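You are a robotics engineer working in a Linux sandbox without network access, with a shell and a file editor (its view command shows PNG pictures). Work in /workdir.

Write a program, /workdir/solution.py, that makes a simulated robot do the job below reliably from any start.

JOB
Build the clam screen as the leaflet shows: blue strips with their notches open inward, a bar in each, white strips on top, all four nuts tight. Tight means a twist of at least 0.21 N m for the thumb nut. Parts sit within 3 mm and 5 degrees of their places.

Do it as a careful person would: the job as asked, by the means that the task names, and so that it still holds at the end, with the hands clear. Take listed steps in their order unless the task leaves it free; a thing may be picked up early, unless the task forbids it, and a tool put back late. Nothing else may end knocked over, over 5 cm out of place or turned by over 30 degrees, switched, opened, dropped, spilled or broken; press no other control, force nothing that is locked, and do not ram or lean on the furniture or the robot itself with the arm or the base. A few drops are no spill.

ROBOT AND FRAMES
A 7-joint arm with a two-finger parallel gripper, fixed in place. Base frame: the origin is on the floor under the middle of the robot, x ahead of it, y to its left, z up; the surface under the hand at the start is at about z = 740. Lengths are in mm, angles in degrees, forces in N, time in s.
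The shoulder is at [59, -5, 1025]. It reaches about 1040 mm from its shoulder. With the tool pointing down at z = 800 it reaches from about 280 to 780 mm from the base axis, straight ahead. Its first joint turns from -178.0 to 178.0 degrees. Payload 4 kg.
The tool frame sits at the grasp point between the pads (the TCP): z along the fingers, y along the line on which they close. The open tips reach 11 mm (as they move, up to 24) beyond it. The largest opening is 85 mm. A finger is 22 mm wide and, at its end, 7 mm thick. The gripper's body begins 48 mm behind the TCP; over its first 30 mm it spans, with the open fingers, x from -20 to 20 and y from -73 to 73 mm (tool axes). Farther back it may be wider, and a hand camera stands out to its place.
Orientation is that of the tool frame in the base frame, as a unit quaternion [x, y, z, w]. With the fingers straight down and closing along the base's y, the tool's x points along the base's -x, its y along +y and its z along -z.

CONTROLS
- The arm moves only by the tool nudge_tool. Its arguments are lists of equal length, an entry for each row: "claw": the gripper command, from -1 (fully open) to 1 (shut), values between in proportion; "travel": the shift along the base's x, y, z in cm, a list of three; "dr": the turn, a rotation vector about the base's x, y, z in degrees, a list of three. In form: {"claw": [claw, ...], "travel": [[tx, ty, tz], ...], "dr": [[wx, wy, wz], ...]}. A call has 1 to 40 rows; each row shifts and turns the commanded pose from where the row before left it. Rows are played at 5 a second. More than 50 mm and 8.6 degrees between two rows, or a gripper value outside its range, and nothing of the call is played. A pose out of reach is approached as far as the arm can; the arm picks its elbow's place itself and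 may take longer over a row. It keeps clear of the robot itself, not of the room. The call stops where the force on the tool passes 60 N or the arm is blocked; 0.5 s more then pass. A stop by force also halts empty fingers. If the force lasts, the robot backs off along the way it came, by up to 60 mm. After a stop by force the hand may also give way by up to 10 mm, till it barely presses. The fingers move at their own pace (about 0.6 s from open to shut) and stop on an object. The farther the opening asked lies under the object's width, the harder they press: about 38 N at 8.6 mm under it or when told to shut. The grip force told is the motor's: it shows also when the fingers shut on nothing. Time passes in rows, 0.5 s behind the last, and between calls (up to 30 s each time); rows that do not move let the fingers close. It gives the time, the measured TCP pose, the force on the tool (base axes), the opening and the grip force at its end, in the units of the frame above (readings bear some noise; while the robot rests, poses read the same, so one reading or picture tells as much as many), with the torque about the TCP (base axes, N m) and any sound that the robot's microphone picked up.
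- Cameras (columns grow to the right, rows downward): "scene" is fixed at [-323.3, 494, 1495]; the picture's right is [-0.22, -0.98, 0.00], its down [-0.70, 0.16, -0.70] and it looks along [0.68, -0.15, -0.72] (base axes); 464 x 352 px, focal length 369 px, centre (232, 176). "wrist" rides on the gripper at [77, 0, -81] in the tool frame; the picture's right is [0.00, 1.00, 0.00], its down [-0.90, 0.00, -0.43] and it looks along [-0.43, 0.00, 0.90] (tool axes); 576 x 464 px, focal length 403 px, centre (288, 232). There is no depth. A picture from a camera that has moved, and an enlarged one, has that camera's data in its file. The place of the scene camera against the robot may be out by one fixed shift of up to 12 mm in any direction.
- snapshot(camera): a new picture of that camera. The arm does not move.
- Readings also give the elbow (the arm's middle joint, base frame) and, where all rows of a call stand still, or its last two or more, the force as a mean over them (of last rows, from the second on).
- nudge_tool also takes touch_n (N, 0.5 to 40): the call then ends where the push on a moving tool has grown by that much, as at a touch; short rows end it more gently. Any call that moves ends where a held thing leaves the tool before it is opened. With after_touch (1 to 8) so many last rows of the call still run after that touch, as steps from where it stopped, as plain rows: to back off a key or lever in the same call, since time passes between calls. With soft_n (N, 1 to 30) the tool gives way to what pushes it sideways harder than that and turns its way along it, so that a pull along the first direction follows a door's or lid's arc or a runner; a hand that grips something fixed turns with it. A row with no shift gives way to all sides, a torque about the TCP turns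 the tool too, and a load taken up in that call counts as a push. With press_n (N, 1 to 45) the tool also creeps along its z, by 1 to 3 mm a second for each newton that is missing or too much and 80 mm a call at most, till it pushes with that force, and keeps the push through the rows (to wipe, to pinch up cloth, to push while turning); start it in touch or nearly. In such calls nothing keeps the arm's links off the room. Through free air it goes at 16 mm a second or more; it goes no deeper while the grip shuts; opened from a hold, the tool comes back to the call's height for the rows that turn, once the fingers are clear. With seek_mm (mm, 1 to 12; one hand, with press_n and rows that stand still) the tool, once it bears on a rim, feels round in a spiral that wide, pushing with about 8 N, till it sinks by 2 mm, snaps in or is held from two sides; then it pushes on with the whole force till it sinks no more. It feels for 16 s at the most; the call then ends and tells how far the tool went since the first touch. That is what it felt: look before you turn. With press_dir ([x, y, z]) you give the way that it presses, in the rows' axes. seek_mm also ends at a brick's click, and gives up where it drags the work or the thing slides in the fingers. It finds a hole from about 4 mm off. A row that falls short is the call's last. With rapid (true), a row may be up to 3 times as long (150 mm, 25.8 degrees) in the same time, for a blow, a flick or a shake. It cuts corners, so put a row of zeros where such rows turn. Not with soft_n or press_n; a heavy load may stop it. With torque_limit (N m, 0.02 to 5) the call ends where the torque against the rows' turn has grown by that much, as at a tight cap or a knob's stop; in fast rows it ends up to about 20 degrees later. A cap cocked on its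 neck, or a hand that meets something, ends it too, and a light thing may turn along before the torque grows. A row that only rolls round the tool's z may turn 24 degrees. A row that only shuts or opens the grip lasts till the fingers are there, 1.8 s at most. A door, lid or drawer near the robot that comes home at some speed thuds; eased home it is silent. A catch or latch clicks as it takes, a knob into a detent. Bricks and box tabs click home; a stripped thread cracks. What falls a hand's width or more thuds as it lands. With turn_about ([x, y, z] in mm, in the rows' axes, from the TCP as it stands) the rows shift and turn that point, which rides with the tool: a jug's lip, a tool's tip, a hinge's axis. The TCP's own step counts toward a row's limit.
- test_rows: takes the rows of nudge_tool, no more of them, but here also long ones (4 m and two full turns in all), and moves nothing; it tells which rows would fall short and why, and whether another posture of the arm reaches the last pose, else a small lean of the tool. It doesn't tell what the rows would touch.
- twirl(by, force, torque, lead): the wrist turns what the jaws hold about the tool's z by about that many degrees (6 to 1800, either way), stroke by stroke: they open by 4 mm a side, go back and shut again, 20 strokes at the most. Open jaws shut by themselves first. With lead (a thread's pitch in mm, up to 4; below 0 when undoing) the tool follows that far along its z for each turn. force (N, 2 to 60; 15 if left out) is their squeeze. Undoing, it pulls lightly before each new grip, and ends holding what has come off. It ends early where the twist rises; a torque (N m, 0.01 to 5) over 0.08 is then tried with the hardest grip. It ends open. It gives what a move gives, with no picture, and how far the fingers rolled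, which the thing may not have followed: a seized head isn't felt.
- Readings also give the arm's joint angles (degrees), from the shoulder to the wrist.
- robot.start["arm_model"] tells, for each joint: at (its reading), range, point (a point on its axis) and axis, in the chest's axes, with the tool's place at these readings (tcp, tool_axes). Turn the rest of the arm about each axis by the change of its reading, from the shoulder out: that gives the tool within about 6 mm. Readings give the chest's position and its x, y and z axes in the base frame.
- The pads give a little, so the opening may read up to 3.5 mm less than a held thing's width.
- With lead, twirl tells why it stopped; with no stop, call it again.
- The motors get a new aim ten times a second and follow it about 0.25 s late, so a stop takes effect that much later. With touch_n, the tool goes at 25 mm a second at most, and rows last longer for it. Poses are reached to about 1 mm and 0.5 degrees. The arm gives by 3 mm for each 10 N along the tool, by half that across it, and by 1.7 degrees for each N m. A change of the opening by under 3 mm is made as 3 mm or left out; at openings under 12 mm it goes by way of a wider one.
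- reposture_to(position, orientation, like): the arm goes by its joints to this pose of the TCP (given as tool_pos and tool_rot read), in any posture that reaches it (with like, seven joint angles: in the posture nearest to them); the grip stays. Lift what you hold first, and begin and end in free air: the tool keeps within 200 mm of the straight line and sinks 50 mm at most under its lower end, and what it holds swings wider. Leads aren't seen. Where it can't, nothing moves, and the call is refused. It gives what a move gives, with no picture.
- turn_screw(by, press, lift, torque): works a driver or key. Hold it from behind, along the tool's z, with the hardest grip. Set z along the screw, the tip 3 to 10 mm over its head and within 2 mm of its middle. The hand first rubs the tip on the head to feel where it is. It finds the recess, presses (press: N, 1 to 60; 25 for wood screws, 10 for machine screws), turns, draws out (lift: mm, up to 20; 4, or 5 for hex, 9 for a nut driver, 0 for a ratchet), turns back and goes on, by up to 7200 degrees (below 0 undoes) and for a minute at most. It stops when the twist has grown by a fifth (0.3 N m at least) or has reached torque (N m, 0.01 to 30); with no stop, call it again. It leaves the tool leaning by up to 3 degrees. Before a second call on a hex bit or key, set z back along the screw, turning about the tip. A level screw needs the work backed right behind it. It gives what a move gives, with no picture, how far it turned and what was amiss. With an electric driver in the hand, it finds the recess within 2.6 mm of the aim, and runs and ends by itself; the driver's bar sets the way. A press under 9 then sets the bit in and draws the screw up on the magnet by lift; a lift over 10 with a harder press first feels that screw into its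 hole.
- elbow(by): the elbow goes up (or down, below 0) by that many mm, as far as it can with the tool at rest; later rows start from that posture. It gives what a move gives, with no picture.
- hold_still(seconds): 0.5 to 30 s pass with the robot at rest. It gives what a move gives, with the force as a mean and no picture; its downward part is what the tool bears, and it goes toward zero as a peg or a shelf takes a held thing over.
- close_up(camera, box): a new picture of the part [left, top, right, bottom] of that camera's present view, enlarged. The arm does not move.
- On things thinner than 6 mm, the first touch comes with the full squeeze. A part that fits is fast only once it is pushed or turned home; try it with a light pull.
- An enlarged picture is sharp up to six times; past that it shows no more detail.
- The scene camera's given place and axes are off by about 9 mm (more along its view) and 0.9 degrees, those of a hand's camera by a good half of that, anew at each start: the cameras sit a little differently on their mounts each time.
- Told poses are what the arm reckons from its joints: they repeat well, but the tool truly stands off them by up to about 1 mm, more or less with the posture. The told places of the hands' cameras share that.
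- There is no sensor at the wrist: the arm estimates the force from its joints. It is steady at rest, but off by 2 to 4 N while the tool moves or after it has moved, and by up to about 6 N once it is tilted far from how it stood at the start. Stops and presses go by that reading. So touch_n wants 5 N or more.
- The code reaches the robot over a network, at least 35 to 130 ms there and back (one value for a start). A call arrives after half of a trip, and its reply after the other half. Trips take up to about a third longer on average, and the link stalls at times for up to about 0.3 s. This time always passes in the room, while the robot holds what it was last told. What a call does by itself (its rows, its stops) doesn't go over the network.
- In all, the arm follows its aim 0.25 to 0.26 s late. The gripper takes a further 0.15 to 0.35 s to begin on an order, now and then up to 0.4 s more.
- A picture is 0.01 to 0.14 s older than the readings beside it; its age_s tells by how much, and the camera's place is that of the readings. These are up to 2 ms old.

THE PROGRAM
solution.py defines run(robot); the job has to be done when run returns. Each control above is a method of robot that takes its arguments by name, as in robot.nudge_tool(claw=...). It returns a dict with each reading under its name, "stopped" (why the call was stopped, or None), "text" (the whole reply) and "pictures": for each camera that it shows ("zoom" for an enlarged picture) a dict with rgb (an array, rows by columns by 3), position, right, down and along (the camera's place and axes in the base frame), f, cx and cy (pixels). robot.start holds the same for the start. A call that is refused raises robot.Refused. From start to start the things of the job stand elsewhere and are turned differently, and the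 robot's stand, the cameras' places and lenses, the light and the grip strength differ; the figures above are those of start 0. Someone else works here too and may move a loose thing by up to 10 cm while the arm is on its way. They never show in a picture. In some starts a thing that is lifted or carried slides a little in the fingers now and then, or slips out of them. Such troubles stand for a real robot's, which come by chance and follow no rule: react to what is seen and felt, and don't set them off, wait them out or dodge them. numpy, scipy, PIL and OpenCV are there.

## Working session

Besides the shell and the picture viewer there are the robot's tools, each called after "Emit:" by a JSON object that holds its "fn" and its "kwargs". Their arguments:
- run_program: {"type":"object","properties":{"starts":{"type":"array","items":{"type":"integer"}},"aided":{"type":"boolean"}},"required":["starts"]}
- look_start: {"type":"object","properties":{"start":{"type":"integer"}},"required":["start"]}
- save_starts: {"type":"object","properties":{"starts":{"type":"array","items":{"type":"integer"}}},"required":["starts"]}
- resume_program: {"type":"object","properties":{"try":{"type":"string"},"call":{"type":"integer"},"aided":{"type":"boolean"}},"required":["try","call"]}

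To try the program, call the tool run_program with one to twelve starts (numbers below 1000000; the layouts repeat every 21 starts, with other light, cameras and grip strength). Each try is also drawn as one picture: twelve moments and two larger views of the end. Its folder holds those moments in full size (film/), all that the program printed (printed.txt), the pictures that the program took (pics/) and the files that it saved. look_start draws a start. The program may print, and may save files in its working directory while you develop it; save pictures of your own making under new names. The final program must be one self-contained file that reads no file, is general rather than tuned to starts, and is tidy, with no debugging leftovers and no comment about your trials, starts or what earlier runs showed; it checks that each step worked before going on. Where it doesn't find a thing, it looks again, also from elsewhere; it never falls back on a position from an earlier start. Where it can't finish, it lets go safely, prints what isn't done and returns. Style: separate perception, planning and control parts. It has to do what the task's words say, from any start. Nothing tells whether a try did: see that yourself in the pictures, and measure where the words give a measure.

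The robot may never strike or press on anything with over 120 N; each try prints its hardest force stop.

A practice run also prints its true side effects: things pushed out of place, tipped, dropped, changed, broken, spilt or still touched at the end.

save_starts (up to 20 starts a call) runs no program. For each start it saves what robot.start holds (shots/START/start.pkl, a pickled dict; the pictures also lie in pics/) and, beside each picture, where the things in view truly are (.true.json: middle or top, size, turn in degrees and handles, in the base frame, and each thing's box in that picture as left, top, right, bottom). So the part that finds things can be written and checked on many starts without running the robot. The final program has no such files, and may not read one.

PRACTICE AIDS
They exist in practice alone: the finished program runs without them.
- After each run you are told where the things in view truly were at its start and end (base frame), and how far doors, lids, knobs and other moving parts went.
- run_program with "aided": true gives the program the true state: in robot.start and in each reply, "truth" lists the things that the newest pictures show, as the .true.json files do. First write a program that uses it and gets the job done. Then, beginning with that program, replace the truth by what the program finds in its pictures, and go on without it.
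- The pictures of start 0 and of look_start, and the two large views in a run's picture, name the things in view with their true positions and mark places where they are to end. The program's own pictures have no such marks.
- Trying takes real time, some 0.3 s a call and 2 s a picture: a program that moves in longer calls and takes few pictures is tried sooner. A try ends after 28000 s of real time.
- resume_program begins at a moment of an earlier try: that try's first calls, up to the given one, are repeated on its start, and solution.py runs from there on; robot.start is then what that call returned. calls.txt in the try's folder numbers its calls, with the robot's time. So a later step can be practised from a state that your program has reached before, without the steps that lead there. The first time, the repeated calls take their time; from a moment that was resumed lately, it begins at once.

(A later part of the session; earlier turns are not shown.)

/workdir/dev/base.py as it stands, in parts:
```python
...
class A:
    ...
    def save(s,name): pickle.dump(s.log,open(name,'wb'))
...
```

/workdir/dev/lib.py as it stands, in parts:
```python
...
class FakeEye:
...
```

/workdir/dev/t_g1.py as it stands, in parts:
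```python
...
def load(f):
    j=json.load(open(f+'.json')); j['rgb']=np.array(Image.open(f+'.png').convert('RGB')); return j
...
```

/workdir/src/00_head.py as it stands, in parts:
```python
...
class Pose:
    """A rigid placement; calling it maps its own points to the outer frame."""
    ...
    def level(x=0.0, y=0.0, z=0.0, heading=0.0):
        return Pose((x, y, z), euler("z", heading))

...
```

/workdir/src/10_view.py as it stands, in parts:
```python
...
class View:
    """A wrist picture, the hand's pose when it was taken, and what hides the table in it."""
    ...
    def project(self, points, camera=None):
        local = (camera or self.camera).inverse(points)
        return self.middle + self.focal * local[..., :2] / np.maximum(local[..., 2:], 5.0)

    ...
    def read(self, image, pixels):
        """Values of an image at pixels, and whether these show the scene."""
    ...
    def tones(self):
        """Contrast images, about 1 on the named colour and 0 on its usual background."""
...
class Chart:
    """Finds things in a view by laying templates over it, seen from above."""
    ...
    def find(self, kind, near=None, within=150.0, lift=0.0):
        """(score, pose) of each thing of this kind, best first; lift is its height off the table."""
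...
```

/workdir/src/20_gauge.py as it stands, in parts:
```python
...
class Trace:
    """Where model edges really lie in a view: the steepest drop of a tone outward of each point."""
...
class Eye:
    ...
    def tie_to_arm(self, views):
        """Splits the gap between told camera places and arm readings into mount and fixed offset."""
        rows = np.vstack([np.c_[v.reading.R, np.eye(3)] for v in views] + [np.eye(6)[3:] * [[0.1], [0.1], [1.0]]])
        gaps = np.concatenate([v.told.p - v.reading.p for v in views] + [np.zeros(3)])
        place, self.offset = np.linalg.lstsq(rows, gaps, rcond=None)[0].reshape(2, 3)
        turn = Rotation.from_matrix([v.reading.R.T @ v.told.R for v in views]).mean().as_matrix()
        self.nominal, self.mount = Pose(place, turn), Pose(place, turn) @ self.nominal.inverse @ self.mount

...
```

```bash
cd /workdir && ls -la . src dev runs && wc -l src/*.py && cat src/00_head.py src/10_view.py
```

```text
.:
total 40
drwxr-xr-x  8 agent agent 4096 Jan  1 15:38 .
drwxr-xr-x 22 root  root  4096 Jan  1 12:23 ..
drwxr-xr-x  2 agent agent 4096 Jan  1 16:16 dev
drwxr-xr-x  2 agent agent 4096 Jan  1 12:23 pics
drwxr-xr-x 30 agent agent 4096 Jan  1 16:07 runs
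drwxr-xr-x 29 agent agent 4096 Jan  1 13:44 shots
-rw-r--r--  1 agent agent 5025 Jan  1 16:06 solution.py
drwxr-xr-x  2 agent agent 4096 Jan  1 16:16 src
drwxr-xr-x  3 agent agent 4096 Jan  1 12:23 start0

dev:
total 48
drwxr-xr-x 2 agent agent 4096 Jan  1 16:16 .
drwxr-xr-x 8 agent agent 4096 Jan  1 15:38 ..
-rw-r--r-- 1 agent agent 3742 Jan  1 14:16 base.py
-rw-r--r-- 1 agent agent  298 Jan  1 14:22 dump.py
-rw-r--r-- 1 agent agent 1172 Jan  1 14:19 geo.py
-rw-r--r-- 1 agent agent 2984 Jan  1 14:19 geo2.py
-rw-r--r-- 1 agent agent 3043 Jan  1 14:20 geo3.py
-rw-r--r-- 1 agent agent 3906 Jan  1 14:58 geo4.py
-rw-r--r-- 1 agent agent 1138 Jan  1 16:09 lib.py
-rw-r--r-- 1 agent agent  482 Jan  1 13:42 mont.py
-rw-r--r-- 1 agent agent 1260 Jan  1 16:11 t_chart.py
-rw-r--r-- 1 agent agent 1857 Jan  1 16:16 t_g1.py

runs:
total 120
drwxr-xr-x 30 agent agent 4096 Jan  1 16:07 .
drwxr-xr-x  8 agent agent 4096 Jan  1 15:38 ..
drwxr-xr-x  4 agent agent 4096 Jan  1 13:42 002_start0
drwxr-xr-x  4 agent agent 4096 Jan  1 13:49 004_start0
drwxr-xr-x  4 agent agent 4096 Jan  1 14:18 005_start0
drwxr-xr-x  4 agent agent 4096 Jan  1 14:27 006_start0
drwxr-xr-x  4 agent agent 4096 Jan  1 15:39 007_start100
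drwxr-xr-x  4 agent agent 4096 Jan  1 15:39 007_start101
drwxr-xr-x  4 agent agent 4096 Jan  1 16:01 008_start100
drwxr-xr-x  4 agent agent 4096 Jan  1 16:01 008_start101
drwxr-xr-x  4 agent agent 4096 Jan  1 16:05 009_start105
drwxr-xr-x  4 agent agent 4096 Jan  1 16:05 009_start106
drwxr-xr-x  4 agent agent 4096 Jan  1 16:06 009_start107
drwxr-xr-x  4 agent agent 4096 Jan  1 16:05 009_start108
drwxr-xr-x  4 agent agent 4096 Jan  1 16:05 009_start109
drwxr-xr-x  4 agent agent 4096 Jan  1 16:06 009_start110
drwxr-xr-x  4 agent agent 4096 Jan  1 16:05 009_start111
drwxr-xr-x  4 agent agent 4096 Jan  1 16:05 009_start112
drwxr-xr-x  4 agent agent 4096 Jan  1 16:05 009_start113
drwxr-xr-x  4 agent agent 4096 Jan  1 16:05 009_start114
drwxr-xr-x  4 agent agent 4096 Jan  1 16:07 010_start115
drwxr-xr-x  4 agent agent 4096 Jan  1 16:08 010_start116
drwxr-xr-x  4 agent agent 4096 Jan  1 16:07 010_start117
drwxr-xr-x  4 agent agent 4096 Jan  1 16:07 010_start118
drwxr-xr-x  4 agent agent 4096 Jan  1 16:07 010_start119
drwxr-xr-x  4 agent agent 4096 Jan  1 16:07 010_start120
drwxr-xr-x  4 agent agent 4096 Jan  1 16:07 010_start121
drwxr-xr-x  4 agent agent 4096 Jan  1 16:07 010_start122
drwxr-xr-x  4 agent agent 4096 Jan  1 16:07 010_start123
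drwxr-xr-x  4 agent agent 4096 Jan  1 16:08 010_start124

src:
total 44
drwxr-xr-x 2 agent agent  4096 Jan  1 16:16 .
drwxr-xr-x 8 agent agent  4096 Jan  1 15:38 ..
-rw-r--r-- 1 agent agent  4484 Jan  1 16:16 00_head.py
-rw-r--r-- 1 agent agent 11818 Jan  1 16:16 10_view.py
-rw-r--r-- 1 agent agent 13329 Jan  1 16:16 20_gauge.py
  153 src/00_head.py
  256 src/10_view.py
  244 src/20_gauge.py
  653 total
"""Builds the clam screen: blue strips, eight bars, white strips, four thumb nuts.

The parts are dimensions, geometry, perception (Chart, Gauge, Eye), planning
(Planner), control (Arm) and the job itself (Builder). Lengths are in mm and
angles in degrees. A part's own x runs along it, its z points up, and its
origin is the middle of its underside.
"""
import copy
import itertools
from dataclasses import dataclass, field
from functools import cached_property

import cv2
import numpy as np
from scipy import ndimage
from scipy.optimize import least_squares
from scipy.spatial.transform import Rotation

# ---------------------------------------------------------------- dimensions

TABLE = 740.0

FRAME_HALF = (166.0, 100.0)
RAIL_INNER, RAIL_TOP = 70.0, 20.0
PLATE_INNER, PLATE_TOP = 162.0, 34.0
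STUD_X, STUD_Y, STUD_TOP = 143.0, 85.0, 57.5

SIZE = {
    "blue": (316.0, 22.0, 15.2),
    "white": (316.0, 22.0, 10.0),
    "bar": (183.0, 10.0, 10.0),
    "nut": (28.0, 28.0, 17.0),
}
COUNT = {"blue": 2, "bar": 8, "white": 2, "nut": 4}
SEAT = {"blue": 20.0, "bar": 25.0, "white": 35.2, "nut": 45.2}
STRIP_HOLE, NUT_HOLE = 3.65, 3.2
TOOTH_TOP, TEETH_END = 13.0, 122.0
NOTCHES = (np.arange(8) - 3.5) * 31.0
RACK_LIFT = 5.0

FULL_OPENING = 85.0
UP = np.array([0.0, 0.0, 1.0])


class Trouble(Exception):
    """A step did not work out; looking again and retrying may mend it."""


# ------------------------------------------------------------------ geometry

def wrap(angle, period=360.0):
    return (angle + period / 2) % period - period / 2


def unit(heading):
    a = np.radians(heading)
    return np.stack([np.cos(a), np.sin(a), np.zeros_like(a)], -1)


def bearing(vector):
    return float(np.degrees(np.arctan2(vector[1], vector[0])))


def span(a, b):
    """Level distance between two points."""
    return float(np.hypot(a[0] - b[0], a[1] - b[1]))


def euler(axes, *angles):
    return Rotation.from_euler(axes, angles if len(angles) > 1 else angles[0],
                               degrees=True).as_matrix()


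def lattice(xs, ys, zs):
    """All points with these coordinates, as rows."""
    axes = np.meshgrid(xs, ys, zs, indexing="ij")
    return np.stack(axes, -1).reshape(-1, 3).astype(float)


class Pose:
    """A rigid placement; calling it maps its own points to the outer frame."""

    def __init__(self, p=(0, 0, 0), R=np.eye(3)):
        self.p = np.array(p, float)
        self.R = np.array(R, float)

    @staticmethod
    def level(x=0.0, y=0.0, z=0.0, heading=0.0):
        return Pose((x, y, z), euler("z", heading))

    @staticmethod
    def step(six):
        """From a shift and a rotation vector."""
        return Pose(six[:3], Rotation.from_rotvec(six[3:], degrees=True).as_matrix())

    def __call__(self, points):
        return np.asarray(points, float) @ self.R.T + self.p

    def __matmul__(self, other):
        return Pose(self(other.p), self.R @ other.R)

    @property
    def inverse(self):
        return Pose(-self.p @ self.R, self.R.T)

    @property
    def heading(self):
        return bearing(self.R[:, 0])

    def moved(self, shift):
        return Pose(self.p + shift, self.R)

    def at_height(self, z):
        return Pose((self.p[0], self.p[1], z), self.R)

    def turn_to(self, other):
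        return Rotation.from_matrix(other.R @ self.R.T).as_rotvec(degrees=True)

    def toward(self, other, share):
        turn = Rotation.from_rotvec(share * self.turn_to(other), degrees=True)
        return Pose(self.p + share * (other.p - self.p), turn.as_matrix() @ self.R)


@dataclass(eq=False)
class Part:
    """A loose, held or fitted part; wall is the closed side of a blue strip in its own y."""
    kind: str
    pose: Pose
    wall: int = 0
    score: float = 1.0

    def at(self, pose):
        return Part(self.kind, pose, self.wall, self.score)

    def turned(self, angle):
        """The same part, described with its x pointing another way."""
        wall = self.wall if angle == 0 else -self.wall
        return Part(self.kind, self.pose @ Pose.level(heading=angle), wall, self.score)


FINGERS_DOWN = np.diag([1.0, -1.0, -1.0])


def hand_pose(p, heading, pitch=0.0, roll=0.0):
    """The tool pointing down, camera toward heading; pitch swings the fingers that way."""
    return Pose(p, euler("ZXY", heading, roll, -pitch) @ FINGERS_DOWN)


def hand_angles(pose):
    heading, roll, pitch = Rotation.from_matrix(pose.R @ FINGERS_DOWN).as_euler("ZXY", degrees=True)
    return heading, -pitch, roll


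# ---------------------------------------------------------------- perception

def fingertip(opening):
    """How far the fingers reach beyond the TCP."""
    return float(np.interp(opening, (0, 30, 55, FULL_OPENING), (23, 22, 18, 10)))


def ramp(value, low, high):
    return np.clip((value - low) / (high - low), 0, 1)


def told_pose(picture):
    axes = np.c_[picture["right"], picture["down"], picture["along"]]
    return Pose(picture["position"], Rotation.from_matrix(axes).as_matrix())


class View:
    """A wrist picture, the hand's pose when it was taken, and what hides the table in it."""

    def __init__(self, picture, eye, reading, opening):
        self.rgb = picture["rgb"].astype(np.float32)
        self.focal = picture["f"]
        self.middle = np.array([picture["cx"], picture["cy"]]) - 0.5
        self.eye, self.told, self.reading = eye, told_pose(picture), reading
        self.clear = np.zeros(self.rgb.shape[:2], np.uint8)
        self.clear[3:-3, 3:-3] = 1
        self._hide_fingers(opening)

    @property
    def tool(self):
        return self.told.moved(-self.eye.offset) @ self.eye.nominal.inverse

    @property
    def camera(self):
        return self.tool @ self.eye.mount

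    def project(self, points, camera=None):
        local = (camera or self.camera).inverse(points)
        return self.middle + self.focal * local[..., :2] / np.maximum(local[..., 2:], 5.0)

    def cast(self, pixels, z):
        """Where the rays of these pixels meet the level z, at most 1.2 m from the camera."""
        flat = (np.asarray(pixels, float) - self.middle) / self.focal
        camera = self.camera
        rays = np.concatenate([flat, np.ones_like(flat[..., :1])], -1) @ camera.R.T
        return camera.p + rays * np.minimum((camera.p[2] - z) / np.maximum(-rays[..., 2:], 1e-3), 1200)

    def without(self, parts):
        """The same view with these parts blanked out."""
        view = copy.copy(self)
        view.clear = self.clear.copy()
        for part in parts:
            box = part.pose(corners(part.kind, 1.0))
            for share in np.arange(0, 1, 0.125):
                view._hide(np.vstack([box[:4] + s * (box[4:] - box[:4]) for s in (share, share + 0.125)]))
        return view

    def _hide(self, points):
        if self.camera.inverse(points)[:, 2].min() > 10:
            hull = cv2.convexHull(self.project(points).round().astype(np.int32))
            cv2.fillConvexPoly(self.clear, hull, 0)

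    def _hide_fingers(self, opening):
        slack, tip, inner = 2.0, fingertip(opening), opening / 2
        for side in (-1, 1):
            joints = ((11, inner + 8, tip), (11, inner + 22, tip - 22), (20, inner + 45, tip - 62))
            self._hide(self.tool(np.vstack([
                lattice((-x - slack, x + slack), (side * (inner - slack), side * (y + slack)), z + slack)
                for x, y, z in joints])))

    def read(self, image, pixels):
        """Values of an image at pixels, and whether these show the scene."""
        pixels = np.asarray(pixels, np.float32)
        grid = pixels if pixels.ndim == 3 else pixels.reshape(1, -1, 2)
        values = cv2.remap(image, grid, None, cv2.INTER_LINEAR, borderMode=cv2.BORDER_REPLICATE)
        seen = cv2.remap(self.clear, grid, None, cv2.INTER_NEAREST) > 0
        shape = pixels.shape[:-1]
        return values.reshape(shape + image.shape[2:]), seen.reshape(shape)

    @cached_property
    def table_colour(self):
        pixels = self.rgb[::4, ::4].reshape(-1, 3)
        green = pixels[:, 1] > 1.15 * np.maximum(pixels[:, 0], pixels[:, 2]) + 4
        if green.mean() > 0.03:
            self.eye.table_colour = np.percentile(pixels[green], 60, axis=0)
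        return self.eye.table_colour

    @cached_property
    def tones(self):
        """Contrast images, about 1 on the named colour and 0 on its usual background."""
        red, green, blue = cv2.split(cv2.GaussianBlur(self.rgb, (0, 0), 0.7))
        table = self.table_colour
        greenness = (green - (red + blue) / 2) / (table[1] - (table[0] + table[2]) / 2)
        light = (red + green + blue + 30) / (table.sum() + 30)
        return {
            "green": greenness,
            "steel": -greenness,
            "blue": (blue - (red + green) / 2) / (0.8 * table[1]),
            "white": (red - table[0]) / (0.8 * table[1]),
            "light": light,
        }

    @cached_property
    def classes(self):
        """How far each pixel belongs to each of CLASSES."""
        tones = self.tones
        light = tones["light"]
        green = ramp(tones["green"] / light, 0.15, 0.8)
        blue = ramp(tones["blue"] / light, 0.3, 0.65)
        grey = (1 - green) * (1 - blue)
        white = grey * ramp(light, 1.05, 1.35)
        dark = grey * ramp(light, 0.95, 0.7)
        return cv2.merge([green, blue, grey, white, dark])


CLASSES = ("green", "blue", "grey", "white", "dark")


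@dataclass
class Template:
    """How a thing looks from above: patches (colour mix, x0, x1, y0, y1) on a level."""
    level: float
    period: float
    cell: float
    patches: list
    enough: float = 0.7


def mirrored(mix, *boxes):
    """Patches and their mirror images in both axes."""
    images = {(*sorted((sx * x0, sx * x1)), *sorted((sy * y0, sy * y1)))
              for x0, x1, y0, y1 in boxes for sx in (-1, 1) for sy in (-1, 1)}
    return [(mix, *box) for box in sorted(images)]


def ground(*others):
    """The table, or less surely these other colours."""
    return {"green": 1.0, **dict.fromkeys(others, 0.6)}


def strip_template(kind, level, *others):
    return Template(level, 180, 3, mirrored({kind: 1.0}, (0, 135, -9, 9), (135, 156, -9, 9))
                    + mirrored(ground(*others), (0, 150, 14, 21), (161, 171, -9, 9)))


GREY, SOLID, DARK = {"grey": 1.0}, {"grey": 1.0, "blue": 1.0}, {"dark": 1.0}
TEMPLATES = {
    "blue": strip_template("blue", 10, "grey"),
    "white": strip_template("white", 8, "blue", "dark"),
    "bar": Template(12, 180, 2, mirrored(GREY, (0, 45, -3, 3), (72, 90, -3, 3))
                    + mirrored(ground("blue"), (70, 92, 5, 13), (93, 103, -4, 4))),
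    "nut": Template(12, 0, 2, mirrored(DARK, (0, 10, 0, 10))
                    + mirrored(ground("blue", "white"), (16, 23, -6, 6), (-6, 6, 16, 23), (11, 18, 11, 18))),
    "frame": Template(20, 180, 4, mirrored(SOLID, (0, 120, 73, 97), (120, 140, 73, 97), (140, 160, 73, 97))
                      + mirrored(ground(), (0, 144, 48, 64), (120, 144, -48, 48))
                      + mirrored(ground("white"), (0, 150, 104, 116))
                      + mirrored(ground("white", "blue"), (172, 184, -96, 96))),
    "leaflet": Template(0, 360, 6, [({"white": 1.0}, 2, 14, y, y + 105) for y in range(-210, 210, 105)]
                        + [(GREY, 14, 80, -200, 200), (ground("dark"), -12, -2, -200, 200),
                           (ground(), -6, 8, 220, 240), (ground(), -6, 8, -240, -220)]),
}


def likeness(fits):
    """One score from the fits of all patches; the worst of them counts extra."""
    return 0.6 * np.mean(fits, 0) + 0.4 * np.min(fits, 0)


class Chart:
    """Finds things in a view by laying templates over it, seen from above."""

    UNSEEN = 0.45

    def __init__(self, view):
        self.view = view

    def colours(self, points):
        """The colour classes at these places, and whether they are in sight."""
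        return self.view.read(self.view.classes, self.view.project(points))

    def _fits(self, points, mixes):
        classes, seen = self.colours(points)
        weights = np.array([[mix.get(name, 0.0) for name in CLASSES] for mix in mixes], np.float32)
        return np.where(seen[..., None], np.minimum(classes @ weights.T, 1), np.float32(self.UNSEEN))

    def find(self, kind, near=None, within=150.0, lift=0.0):
        """(score, pose) of each thing of this kind, best first; lift is its height off the table."""
        template = TEMPLATES[kind]
        z = TABLE + template.level + lift
        if near is None:
            rows, columns = self.view.clear.shape
            outline = self.view.cast(lattice((0, columns), (0, rows), 0)[:, :2], z)
            near = outline.mean(0)
            within = min(600.0, max(span(corner, near) for corner in outline) * 0.8)
        found = []
        for pose in self._peaks(template, near, within, z):
            if all(not self._same(kind, pose, other) for _, other in found):
                score, pose = self.polish(kind, pose.at_height(TABLE + lift))
                if score > template.enough and all(not self._same(kind, pose, other) for _, other in found):
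                    found.append((score, pose))
        return sorted(found, key=lambda item: -item[0])

    @staticmethod
    def _same(kind, a, b):
        x, y, _ = np.abs(b.inverse(a.p))
        return (x < SIZE[kind][0] / 2 + 8 and y < SIZE[kind][1] / 2 + 10) if kind in SIZE else x + y < 200

    def _peaks(self, template, middle, within, z):
        mixes = [patch[0] for patch in template.patches]
        distinct = [mix for k, mix in enumerate(mixes) if mix not in mixes[:k]]
        boxes = np.rint(np.array([patch[1:] for patch in template.patches]) / template.cell).astype(int)
        rim, half = np.abs(boxes).max() + 1, int(within / template.cell)
        steps = np.arange(-half - rim, half + rim + 1) * template.cell
        size, count = len(steps), 2 * half + 1
        chart = self._fits(lattice(middle[0] + steps, middle[1] + steps, z).reshape(size, size, 3), distinct)
        layers = [np.ascontiguousarray(chart[..., k]) for k in range(len(distinct))]
        peaks = []
        for heading in np.arange(0, max(template.period, 1), 3.0):
            turn = cv2.getRotationMatrix2D(((size - 1) / 2,) * 2, -heading, 1.0)
            sums = [cv2.integral(cv2.warpAffine(layer, turn, (size, size)), sdepth=cv2.CV_32F) for layer in layers]
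            fits = []
            for mix, (x0, x1, y0, y1) in zip(mixes, boxes + rim):
                s = sums[distinct.index(mix)]
                strips = s[x1:x1 + count] - s[x0:x0 + count]
                fits.append((strips[:, y1:y1 + count] - strips[:, y0:y0 + count]) / np.float32((x1 - x0) * (y1 - y0)))
            score = likeness(fits)
            best = (score > template.enough - 0.08) & (score >= cv2.dilate(score, np.ones((9, 9), np.uint8)))
            axes = Pose.level(middle[0], middle[1], z, heading)
            for i, j in np.argwhere(best):
                peaks.append((score[i, j], axes @ Pose(np.r_[(np.array([i, j]) - half - 0.5) * template.cell, 0])))
        return [pose for _, pose in sorted(peaks, key=lambda peak: -peak[0])[:80]]

    def polish(self, kind, pose):
        """The best fit of the template close to this pose, and its score."""
        template = TEMPLATES[kind]
        samples = [lattice(np.linspace(x0, x1, int(min((x1 - x0) / 1.5, 16)) + 2),
                           np.linspace(y0, y1, int(min((y1 - y0) / 1.5, 16)) + 2), template.level)
                   for _, x0, x1, y0, y1 in template.patches]
        owner = np.repeat(np.arange(len(samples)), [len(s) for s in samples])
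        points, mixes = np.vstack(samples), [patch[0] for patch in template.patches]

        def fits(at):
            values = self._fits(at(points), mixes)[np.arange(len(owner)), owner]
            return np.bincount(owner, values) / np.bincount(owner)

        moves = [(1, 0, 0), (0, 1, 0), (0, 0, 0.5)][:3 if template.period else 2]
        best = fits(pose).mean()
        for scale in (2.0, 2.0, 1.0, 1.0, 0.5, 0.25):
            for (x, y, turn), way in itertools.product(moves, (scale, -scale)):
                trial = pose @ Pose.level(x * way, y * way, 0, turn * way)
                value = fits(trial).mean()
                if value > best:
                    best, pose = value, trial
        return float(likeness(fits(pose))), pose
```

```bash
cd /workdir && cat src/20_gauge.py && cat dev/t_g1.py dev/lib.py
```

```text
def straight_edge(start, end, outward, count):
    """Model points of an edge, as rows of (place, outward normal, direction)."""
    along = np.subtract(end, start) / np.linalg.norm(np.subtract(end, start))
    return np.array([(point, outward, along) for point in np.linspace(start, end, count)], float)


def hole_edge(middle, radius):
    spokes = unit(np.arange(0.0, 360.0, 15.0))
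    return np.stack([middle + radius * spokes, -spokes, np.cross(UP, spokes)], 1)


FRAME_EDGES = np.concatenate(
    [straight_edge((-156, side * y, RAIL_TOP - 0.7), (156, side * y, RAIL_TOP - 0.7), (0, side * out, 0), 79)
     for side in (-1, 1) for y, out in ((RAIL_INNER, -1), (FRAME_HALF[1], 1))]
    + [straight_edge((side * x, -reach, PLATE_TOP - 0.5), (side * x, reach, PLATE_TOP - 0.5), (side * out, 0, 0), 40)
       for side in (-1, 1) for x, out, reach in ((PLATE_INNER, -1, 60), (FRAME_HALF[0], 1, 96))])


def corners(kind, margin=0.0):
    length, width, height = SIZE[kind]
    return lattice((-length / 2 - margin, length / 2 + margin),
                   (-width / 2 - margin, width / 2 + margin), (0, height + margin))


class Trace:
    """Where model edges really lie in a view: the steepest drop of a tone outward of each point."""

    def __init__(self, view, tone, pose, edges, reach, least=0.1):
        spots = view.project(pose(edges[:, 0]))
        along = view.project(pose(edges[:, 0] + edges[:, 2])) - spots
        across = np.c_[-along[:, 1], along[:, 0]] / (np.linalg.norm(along, axis=1)[:, None] + 1e-9)
        outward = view.project(pose(edges[:, 0] + edges[:, 1])) - spots
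        across *= np.sign((outward * across).sum(1))[:, None]
        steps = np.arange(-reach - 1.25, reach + 1.3, 0.25)
        profile, seen = view.read(tone, spots[:, None] + across[:, None] * steps[:, None])
        drop = (profile[:, :-8] - profile[:, 8:]) * (seen[:, :-8] & seen[:, 8:])
        rows, peak = np.arange(len(edges)), drop[:, 1:-1].argmax(1) + 1
        before, at, after = (drop[rows, peak + k] for k in (-1, 0, 1))
        offset = steps[4:-4][peak] + 0.125 * (before - after) / np.minimum(before - 2 * at + after, -1e-6)
        self.in_sight = seen[:, np.abs(steps) <= 2].all(1)
        self.found = self.in_sight & (at > least) & (at >= before) & (at >= after)
        self.view, self.points, self.across = view, edges[self.found, 0], across[self.found]
        self.pixels = (spots + across * offset[:, None])[self.found]

    def misses(self, pose, camera=None):
        return ((self.view.project(pose(self.points), camera) - self.pixels) * self.across).sum(1)

    def agreeing(self, pose, tolerance=1.2):
        """For each model point, whether an edge was found where this pose has it."""
        agree = self.found.copy()
        agree[self.found] = np.abs(self.misses(pose)) < tolerance
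        return agree


def robust_fit(misses, spread, start=None, scale=0.5):
    """The parameters that best explain pixel misses; spread is how far each is expected to stray."""
    spread = np.array(spread, float)

    def residuals(x):
        miss = misses(x) / scale
        return np.r_[np.sign(miss) * np.sqrt(np.log1p(miss ** 2)), x / spread]

    start = np.zeros(len(spread)) if start is None else start
    return least_squares(residuals, start, x_scale=spread, max_nfev=30).x


def fit_edges(view, tone, guess, edges, spread, reaches, least=0.1):
    """The pose near guess at which the edges fit the view, and the last trace."""
    x = np.zeros(6)
    for reach in reaches:
        trace = Trace(view, tone, guess @ Pose.step(x), edges, reach, least)
        x = robust_fit(lambda six: trace.misses(guess @ Pose.step(six)), spread, x, max(0.5, reach / 4))
    return guess @ Pose.step(x), trace


class Gauge:
    """Measures things whose place is roughly known, to a fraction of a millimetre."""

    FIXED = 1e-3

    def __init__(self, view):
        self.view = view

    def frame(self, guess, covers, doubt=1.5):
        """The frame's pose from the edges that the covering parts leave in sight."""
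        view = self.view.without(covers)
        reach = doubt * 3 * view.focal / (view.camera.p[2] - TABLE - RAIL_TOP)
        spread = (doubt, doubt, self.FIXED, self.FIXED, self.FIXED, doubt / 5)
        pose, trace = fit_edges(view, view.tones["steel"], guess, FRAME_EDGES, spread, (reach + 2, reach / 2 + 2, 2))
        agreeing = trace.agreeing(pose).sum()
        if agreeing < max(10, 0.45 * trace.in_sight.sum()):
            raise Trouble("the frame is not where it was")
        return Pose.level(*pose.p[:2], TABLE, pose.heading)

    def part(self, part, held):
        """The pose of a part that lies level, or that is held and may have slid or tipped."""
        measure = {"blue": self._strip, "white": self._strip, "bar": self._bar, "nut": self._nut}[part.kind]
        return measure(part, held)

    def _plan_view(self, image, pose, xs, ys, z):
        points = pose(lattice(xs, ys, z)).reshape(len(xs), len(ys), 3)
        return self.view.read(image, self.view.project(points))

    def _hole(self, tone, pose, middle, radius, reach):
        """The pose shifted so that middle lies on the darkest round hole nearby, and its contrast."""
        cell, rim = 0.25, radius + 2.5
        xs, ys = (np.arange(-r - rim, r + rim + 0.01, cell) for r in reach)
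        values, seen = self._plan_view(tone, pose, middle[0] + xs, middle[1] + ys, middle[2])
        if not seen.any():
            return pose, 0.0
        around = np.arange(-rim, rim + 0.01, cell)
        distance = np.hypot(around[:, None], around) - radius
        inside, outside = (distance > -1.6) & (distance < 0), (distance > 0) & (distance < 1.6)
        kernel = (outside / outside.sum() - inside / inside.sum()).astype(np.float32)
        whole = cv2.filter2D(seen.astype(np.float32), -1, np.abs(kernel) / 2, borderType=cv2.BORDER_CONSTANT)
        contrast = cv2.filter2D(values, -1, kernel) * (whole > 0.97)
        i, j = np.unravel_index(contrast.argmax(), contrast.shape)
        return pose @ Pose((xs[i], ys[j], 0)), float(contrast[i, j])

    def _strip(self, part, held):
        length, width, height = SIZE[part.kind]
        tone, hole = self.view.tones[part.kind], np.array([STUD_X, 0, height])
        face, seen = self._plan_view(tone, part.pose, np.arange(100.0, 156), np.arange(-8.0, 9), height)
        top = np.percentile(face[seen], 75) if seen.any() else 0
        if top < 0.3:
            raise Trouble(f"no {part.kind} strip where it should be")
        pose, contrast = self._hole(ramp(tone / top, 0.55, 0.95).astype(np.float32), part.pose, hole, STRIP_HOLE, (25, 6))
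        if contrast < 0.3:
            raise Trouble(f"the {part.kind} strip's hole is not in sight")
        eye = pose.inverse(self.view.camera.p)
        edges = [hole_edge(hole, STRIP_HOLE)]
        for side in (-1, 1):
            y, hidden_foot = side * width / 2, side * eye[1] < width / 2
            for x0, x1, z in self._top_runs(part, side):
                z = z if hidden_foot else 0
                edges.append(straight_edge((x0, y, z), (x1, y, z), (0, side, 0), int((x1 - x0) / 2)))
        spread = (3, 3, 6, 0.3, 4, 2) if held else (3, 3, 0.5, self.FIXED, self.FIXED, 3)
        pose, trace = fit_edges(self.view, tone / top, pose, np.concatenate(edges), spread, (10, 5, 2, 2))
        if trace.agreeing(pose).sum() < max(30, 0.45 * trace.in_sight.sum()):
            raise Trouble(f"the {part.kind} strip's edges don't fit")
        return pose

    @staticmethod
    def _top_runs(part, side):
        """(from, to, height) of the level stretches of a strip's upper edge."""
        length, _, height = SIZE[part.kind]
        if part.kind == "white":
            return [(0, length / 2 - 2, height)]
        teeth = [(x + 9, x + 22, TOOTH_TOP) for x in NOTCHES[3:-1]]
        return [(TEETH_END + 3, length / 2 - 2, height)] + ([(0, TEETH_END - 4, TOOTH_TOP)] if side == part.wall else teeth)

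    def _bar(self, part, held):
        grey = np.ascontiguousarray(self.view.classes[..., CLASSES.index("grey")])
        length, _, height = SIZE["bar"]
        shoulder, band, cell = length / 2 - 1, 4.2, 0.5
        xs, ys = np.arange(shoulder - 45, shoulder + 35, cell), np.arange(-15, 15.1, cell)
        values, seen = self._plan_view(grey, part.pose, xs, ys, height - 2)
        kernel = -np.ones((41, 33), np.float32)
        kernel[:20, 9:24] = 2.0
        contrast = cv2.filter2D(np.where(seen, values, 0.5).astype(np.float32), -1, kernel / 600)[20:-12, 16:-16]
        i, j = np.unravel_index(contrast.argmax(), contrast.shape)
        if contrast[i, j] < 0.3:
            raise Trouble("no bar where it should be")
        pose = part.pose @ Pose((xs[i + 20] - shoulder, ys[j + 16], 0))
        sides = [straight_edge((-30, side * band, 5), (shoulder - 3, side * band, 5), (0, side, 0), 40) for side in (-1, 1)]
        ends = [straight_edge((shoulder, side * 2.8, 8.8), (shoulder, side * 3.4, 8.8), (1, 0, 0), 4) for side in (-1, 1)]
        spread = (3, 3, self.FIXED, self.FIXED, self.FIXED, 1 if held else 3)
        pose, trace = fit_edges(self.view, grey, pose, np.concatenate(ends + sides), spread, (7, 4, 3))
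        agree = trace.agreeing(pose, 2.5)
        if agree[:8].sum() < 3 or agree.sum() < 0.4 * trace.in_sight.sum():
            raise Trouble("the bar's edges don't fit")
        return pose

    def _nut(self, part, held):
        light, hole = np.minimum(self.view.tones["light"], 0.8), np.array([0, 0, SIZE["nut"][2]])
        face, seen = self._plan_view(light, part.pose, np.arange(-9.0, 10), np.arange(-9.0, 10), hole[2])
        tone = np.minimum(light / np.median(face), 1.15).astype(np.float32)
        pose, contrast = self._hole(tone, part.pose, hole, NUT_HOLE, (8, 3 if held else 8))
        if contrast < 0.12:
            raise Trouble("no nut where it should be")
        spread = (2, 2) + (self.FIXED,) * 4
        return fit_edges(self.view, tone, pose, hole_edge(hole, NUT_HOLE), spread, (3, 2), 0.05)[0]

    def wall_side(self, pose):
        """The side of a blue strip, +1 or -1 in its own y, on which the notches are closed."""
        xs = np.arange(-TEETH_END + 4, TEETH_END - 4, 1.0)
        roughness = []
        for side in (-1, 1):
            light, seen = self._plan_view(self.view.tones["light"], pose, xs, side * np.array([8.0, 8.5, 9.0]), TOOTH_TOP)
            waves = [np.exp(2j * np.pi * k * xs / (NOTCHES[1] - NOTCHES[0])) for k in (1, 2, 3)]
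            weight = seen.all(1)
            if weight.sum() < 90:
                raise Trouble("too little of the blue strip is in sight")
            swing = (light.mean(1) - light[weight].mean()) * weight
            roughness.append(np.linalg.norm([swing @ wave for wave in waves]) / weight.sum())
        if max(roughness) < 1.5 * min(roughness):
            raise Trouble("can't tell which way the notches open")
        return 1 if roughness[1] < roughness[0] else -1


class Eye:
    """The wrist camera; learns how it really sits on the hand."""

    def __init__(self, robot, arm):
        self.robot, self.arm = robot, arm
        self.offset = np.zeros(3)
        self.table_colour = np.array([95.0, 150.0, 100.0])
        self.nominal = self.mount = arm.pose.inverse @ told_pose(robot.start["pictures"]["wrist"])

    def look(self):
        picture = self.robot.snapshot(camera="wrist")["pictures"]["wrist"]
        return View(picture, self, self.arm.pose, self.arm.width)

    def tie_to_arm(self, views):
        """Splits the gap between told camera places and arm readings into mount and fixed offset."""
        rows = np.vstack([np.c_[v.reading.R, np.eye(3)] for v in views] + [np.eye(6)[3:] * [[0.1], [0.1], [1.0]]])
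        gaps = np.concatenate([v.told.p - v.reading.p for v in views] + [np.zeros(3)])
        place, self.offset = np.linalg.lstsq(rows, gaps, rcond=None)[0].reshape(2, 3)
        turn = Rotation.from_matrix([v.reading.R.T @ v.told.R for v in views]).mean().as_matrix()
        self.nominal, self.mount = Pose(place, turn), Pose(place, turn) @ self.nominal.inverse @ self.mount

    def calibrate(self, views, frame, reaches):
        """Fits the camera's mount and the bare frame's pose to these views; returns the latter."""
        x = np.r_[(self.nominal.inverse @ self.mount).p,
                  Rotation.from_matrix(self.nominal.R.T @ self.mount.R).as_rotvec(degrees=True), 0, 0, 0]

        def unpack(values):
            return self.nominal @ Pose.step(values[:6]), frame @ Pose.level(*values[6:8], 0, values[8])

        def misses(values):
            mount, pose = unpack(values)
            return np.concatenate([trace.misses(pose, tool @ mount) for trace, tool in zip(traces, tools)])

        tools, pose = [view.tool for view in views], frame
        for reach in reaches:
            pixels = [max(2.0, reach * view.focal / (view.camera.p[2] - TABLE)) for view in views]
            traces = [Trace(view, view.tones["steel"], pose, FRAME_EDGES[::2], r) for view, r in zip(views, pixels)]
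            x = robust_fit(misses, (8, 8, 8, 0.5, 0.5, 0.5, 20, 20, 5), x, max(0.5, max(pixels) / 4))
            self.mount, pose = unpack(x)
        if any(trace.agreeing(pose).sum() < 0.5 * trace.in_sight.sum() for trace in traces):
            raise Trouble("the frame looks different from view to view")
        return pose


exec(open('/workdir/dev/lib.py').read())
import json
def load(f):
    j=json.load(open(f+'.json')); j['rgb']=np.array(Image.open(f+'.png').convert('RGB')); return j
def show(p): return np.r_[p.p,Rotation.from_matrix(p.R).as_euler('ZYX',degrees=True)]
L=pickle.load(open('runs/005_start0/log_geo.pkl','rb'))
eye=Eye.__new__(Eye); eye.__dict__.update(FakeEye().__dict__)
V=[View(L[i]['pic'],eye,Pose(L[i]['p'],L[i]['R']),85) for i in (0,1,2,5,7)]
eye.tie_to_arm(V); print(eye.offset,eye.nominal.p)
F=Chart(V[0]).find('frame'); print([(s,show(p)) for s,p in F]); f=Pose.level(431,377,740,-47)
for n in range(1,6):
    t=time.time(); f=eye.calibrate(V[:n],f,(16,8,4,2,1)); print(n,show(eye.nominal.inverse@eye.mount),show(f),round(time.time()-t,1))
for i in (11,13,15,17,19,21):
    v=View(L[i]['pic'],eye,None,L[i]['w']); print(i,show(Gauge(v).frame(f@Pose.level(1,-1,0,.2),[])))
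P='runs/006_start0/pics/'
for n in ('017','020','022','024','027','029','031','033','035'):
    v=View(load(P+n+'_wrist'),eye,None,22); hand=hand_pose((77.5,0,25),0)
    t=time.time(); p=Gauge(v).part(Part('blue',v.tool@hand.inverse,1),True); g=p.inverse@v.tool
    print(n,g.p,np.array(hand_angles(g)),'holes in frame',f.inverse(p([[143,0,0],[-143,0,0]])).ravel(),round(time.time()-t,2))
    if n=='024': f2=Gauge(v).frame(f,[Part('blue',p)]); print('frame',show(f2))
for n in ('052','055','058','066','068'):
    v=View(load(P+n+'_wrist'),eye,None,10); hand=hand_pose((23.5,0,22+23*(n=='052')),0)
    p=Gauge(v).part(Part('bar',v.tool@hand.inverse),True); g=p.inverse@v.tool; print(n,g.p,np.array(hand_angles(g)))
for n in ('082','086','088','092','094'):
    v=View(load(P+n+'_wrist'),eye,None,44 if n=='082' else 26); hand=hand_pose((0,0,28+27*(n=='082')),0)
    p=Gauge(v).part(Part('nut',v.tool@hand.inverse),True); g=p.inverse@v.tool; print(n,g.p,np.array(hand_angles(g)))
import glob,pickle,sys,time,numpy as np
np.set_printoptions(suppress=True,linewidth=200,precision=2)
exec(''.join(open(f).read() for f in sorted(glob.glob('/workdir/src/*.py'))))
from PIL import Image,ImageDraw
class FakeEye:
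    def __init__(s):
        s.nominal=Pose((77,0,-80.9),euler('xyz',-25.5,0,90)); s.mount=s.nominal; s.offset=np.zeros(3); s.slack=10; s.table_colour=np.array([95,150,100.])
KIND={'screen frame':'frame','steel bar':'bar','notched strip':'blue','clamp strip':'white','thumb nut':'nut'}
def truths(L):
    T=[]
    for l in L:
        for t in (l.get('truth') or l['o'].get('truth') or []):
            k=KIND.get(t['name']); c=np.array(t['centre'])
            if k and not any(k==a and span(c,b)<5 for a,b,_ in T): T.append((k,c,t['yaw']+(90 if k=='bar' else 0)))
    return T
def outline(view,kind,pose,im,col):
    if kind=='leaflet': P=[(0,-212,0),(0,212,0),(157,212,267),(157,-212,267)]
    else:
        a,b,h=(332,200,20) if kind=='frame' else SIZE[kind]; P=[(-a/2,-b/2,h),(a/2,-b/2,h),(a/2,b/2,h),(-a/2,b/2,h)]
    cv2.polylines(im,[(view.project(pose(P))*16).astype(np.int32)],True,col,1,cv2.LINE_AA,4)
```

```bash
cd /workdir && cat > /tmp/d1.py <<'EOF'
exec(open('/workdir/dev/lib.py').read())
def show(p): return np.r_[p.p,Rotation.from_matrix(p.R).as_euler('ZYX',degrees=True)]
L=pickle.load(open('runs/005_start0/log_geo.pkl','rb'))
eye=Eye.__new__(Eye); eye.__dict__.update(FakeEye().__dict__)
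V=[View(L[i]['pic'],eye,Pose(L[i]['p'],L[i]['R']),85) for i in (0,1,2,5,7)]
eye.tie_to_arm(V); print(eye.offset,eye.nominal.p)
F=Chart(V[0]).find('frame'); print([(s,show(p)) for s,p in F]); f=Pose.level(431,377,740,-47)
ims=[]
for v in V[:4]:
    im=v.rgb.astype(np.uint8).copy()
    tr=Trace(v,v.tones['steel'],f,FRAME_EDGES[::2],12)
    print(show(v.tool),tr.in_sight.sum(),tr.found.sum())
    for p in v.project(f(FRAME_EDGES[::2,0])): cv2.circle(im,tuple(p.round().astype(int).tolist()),1,(255,0,0),-1)
    for p in tr.pixels: cv2.circle(im,tuple(p.round().astype(int).tolist()),1,(255,255,0),-1)
    ims.append(im)
Image.fromarray(np.vstack([np.hstack(ims[:2]),np.hstack(ims[2:])])).save('/tmp/a.png')
EOF
python3 /tmp/d1.py
```

```text
[ 0.67  0.32 -0.25] [ 76.8   -0.03 -81.15]
[(0.7333170487315915, array([441.15, 371.11, 740.  , 132.  ,   0.  ,   0.  ]))]
[ 434.49  370.93 1020.02   44.05   -0.06  179.82] 208 194
[ 434.49  370.96 1020.34  103.92    0.03  179.82] 172 172
[ 433.79  370.53 1019.7   163.85    0.15 -179.96] 173 116
[ 434.2   370.68 1000.09  -45.9   -25.42  179.82] 198 137
```

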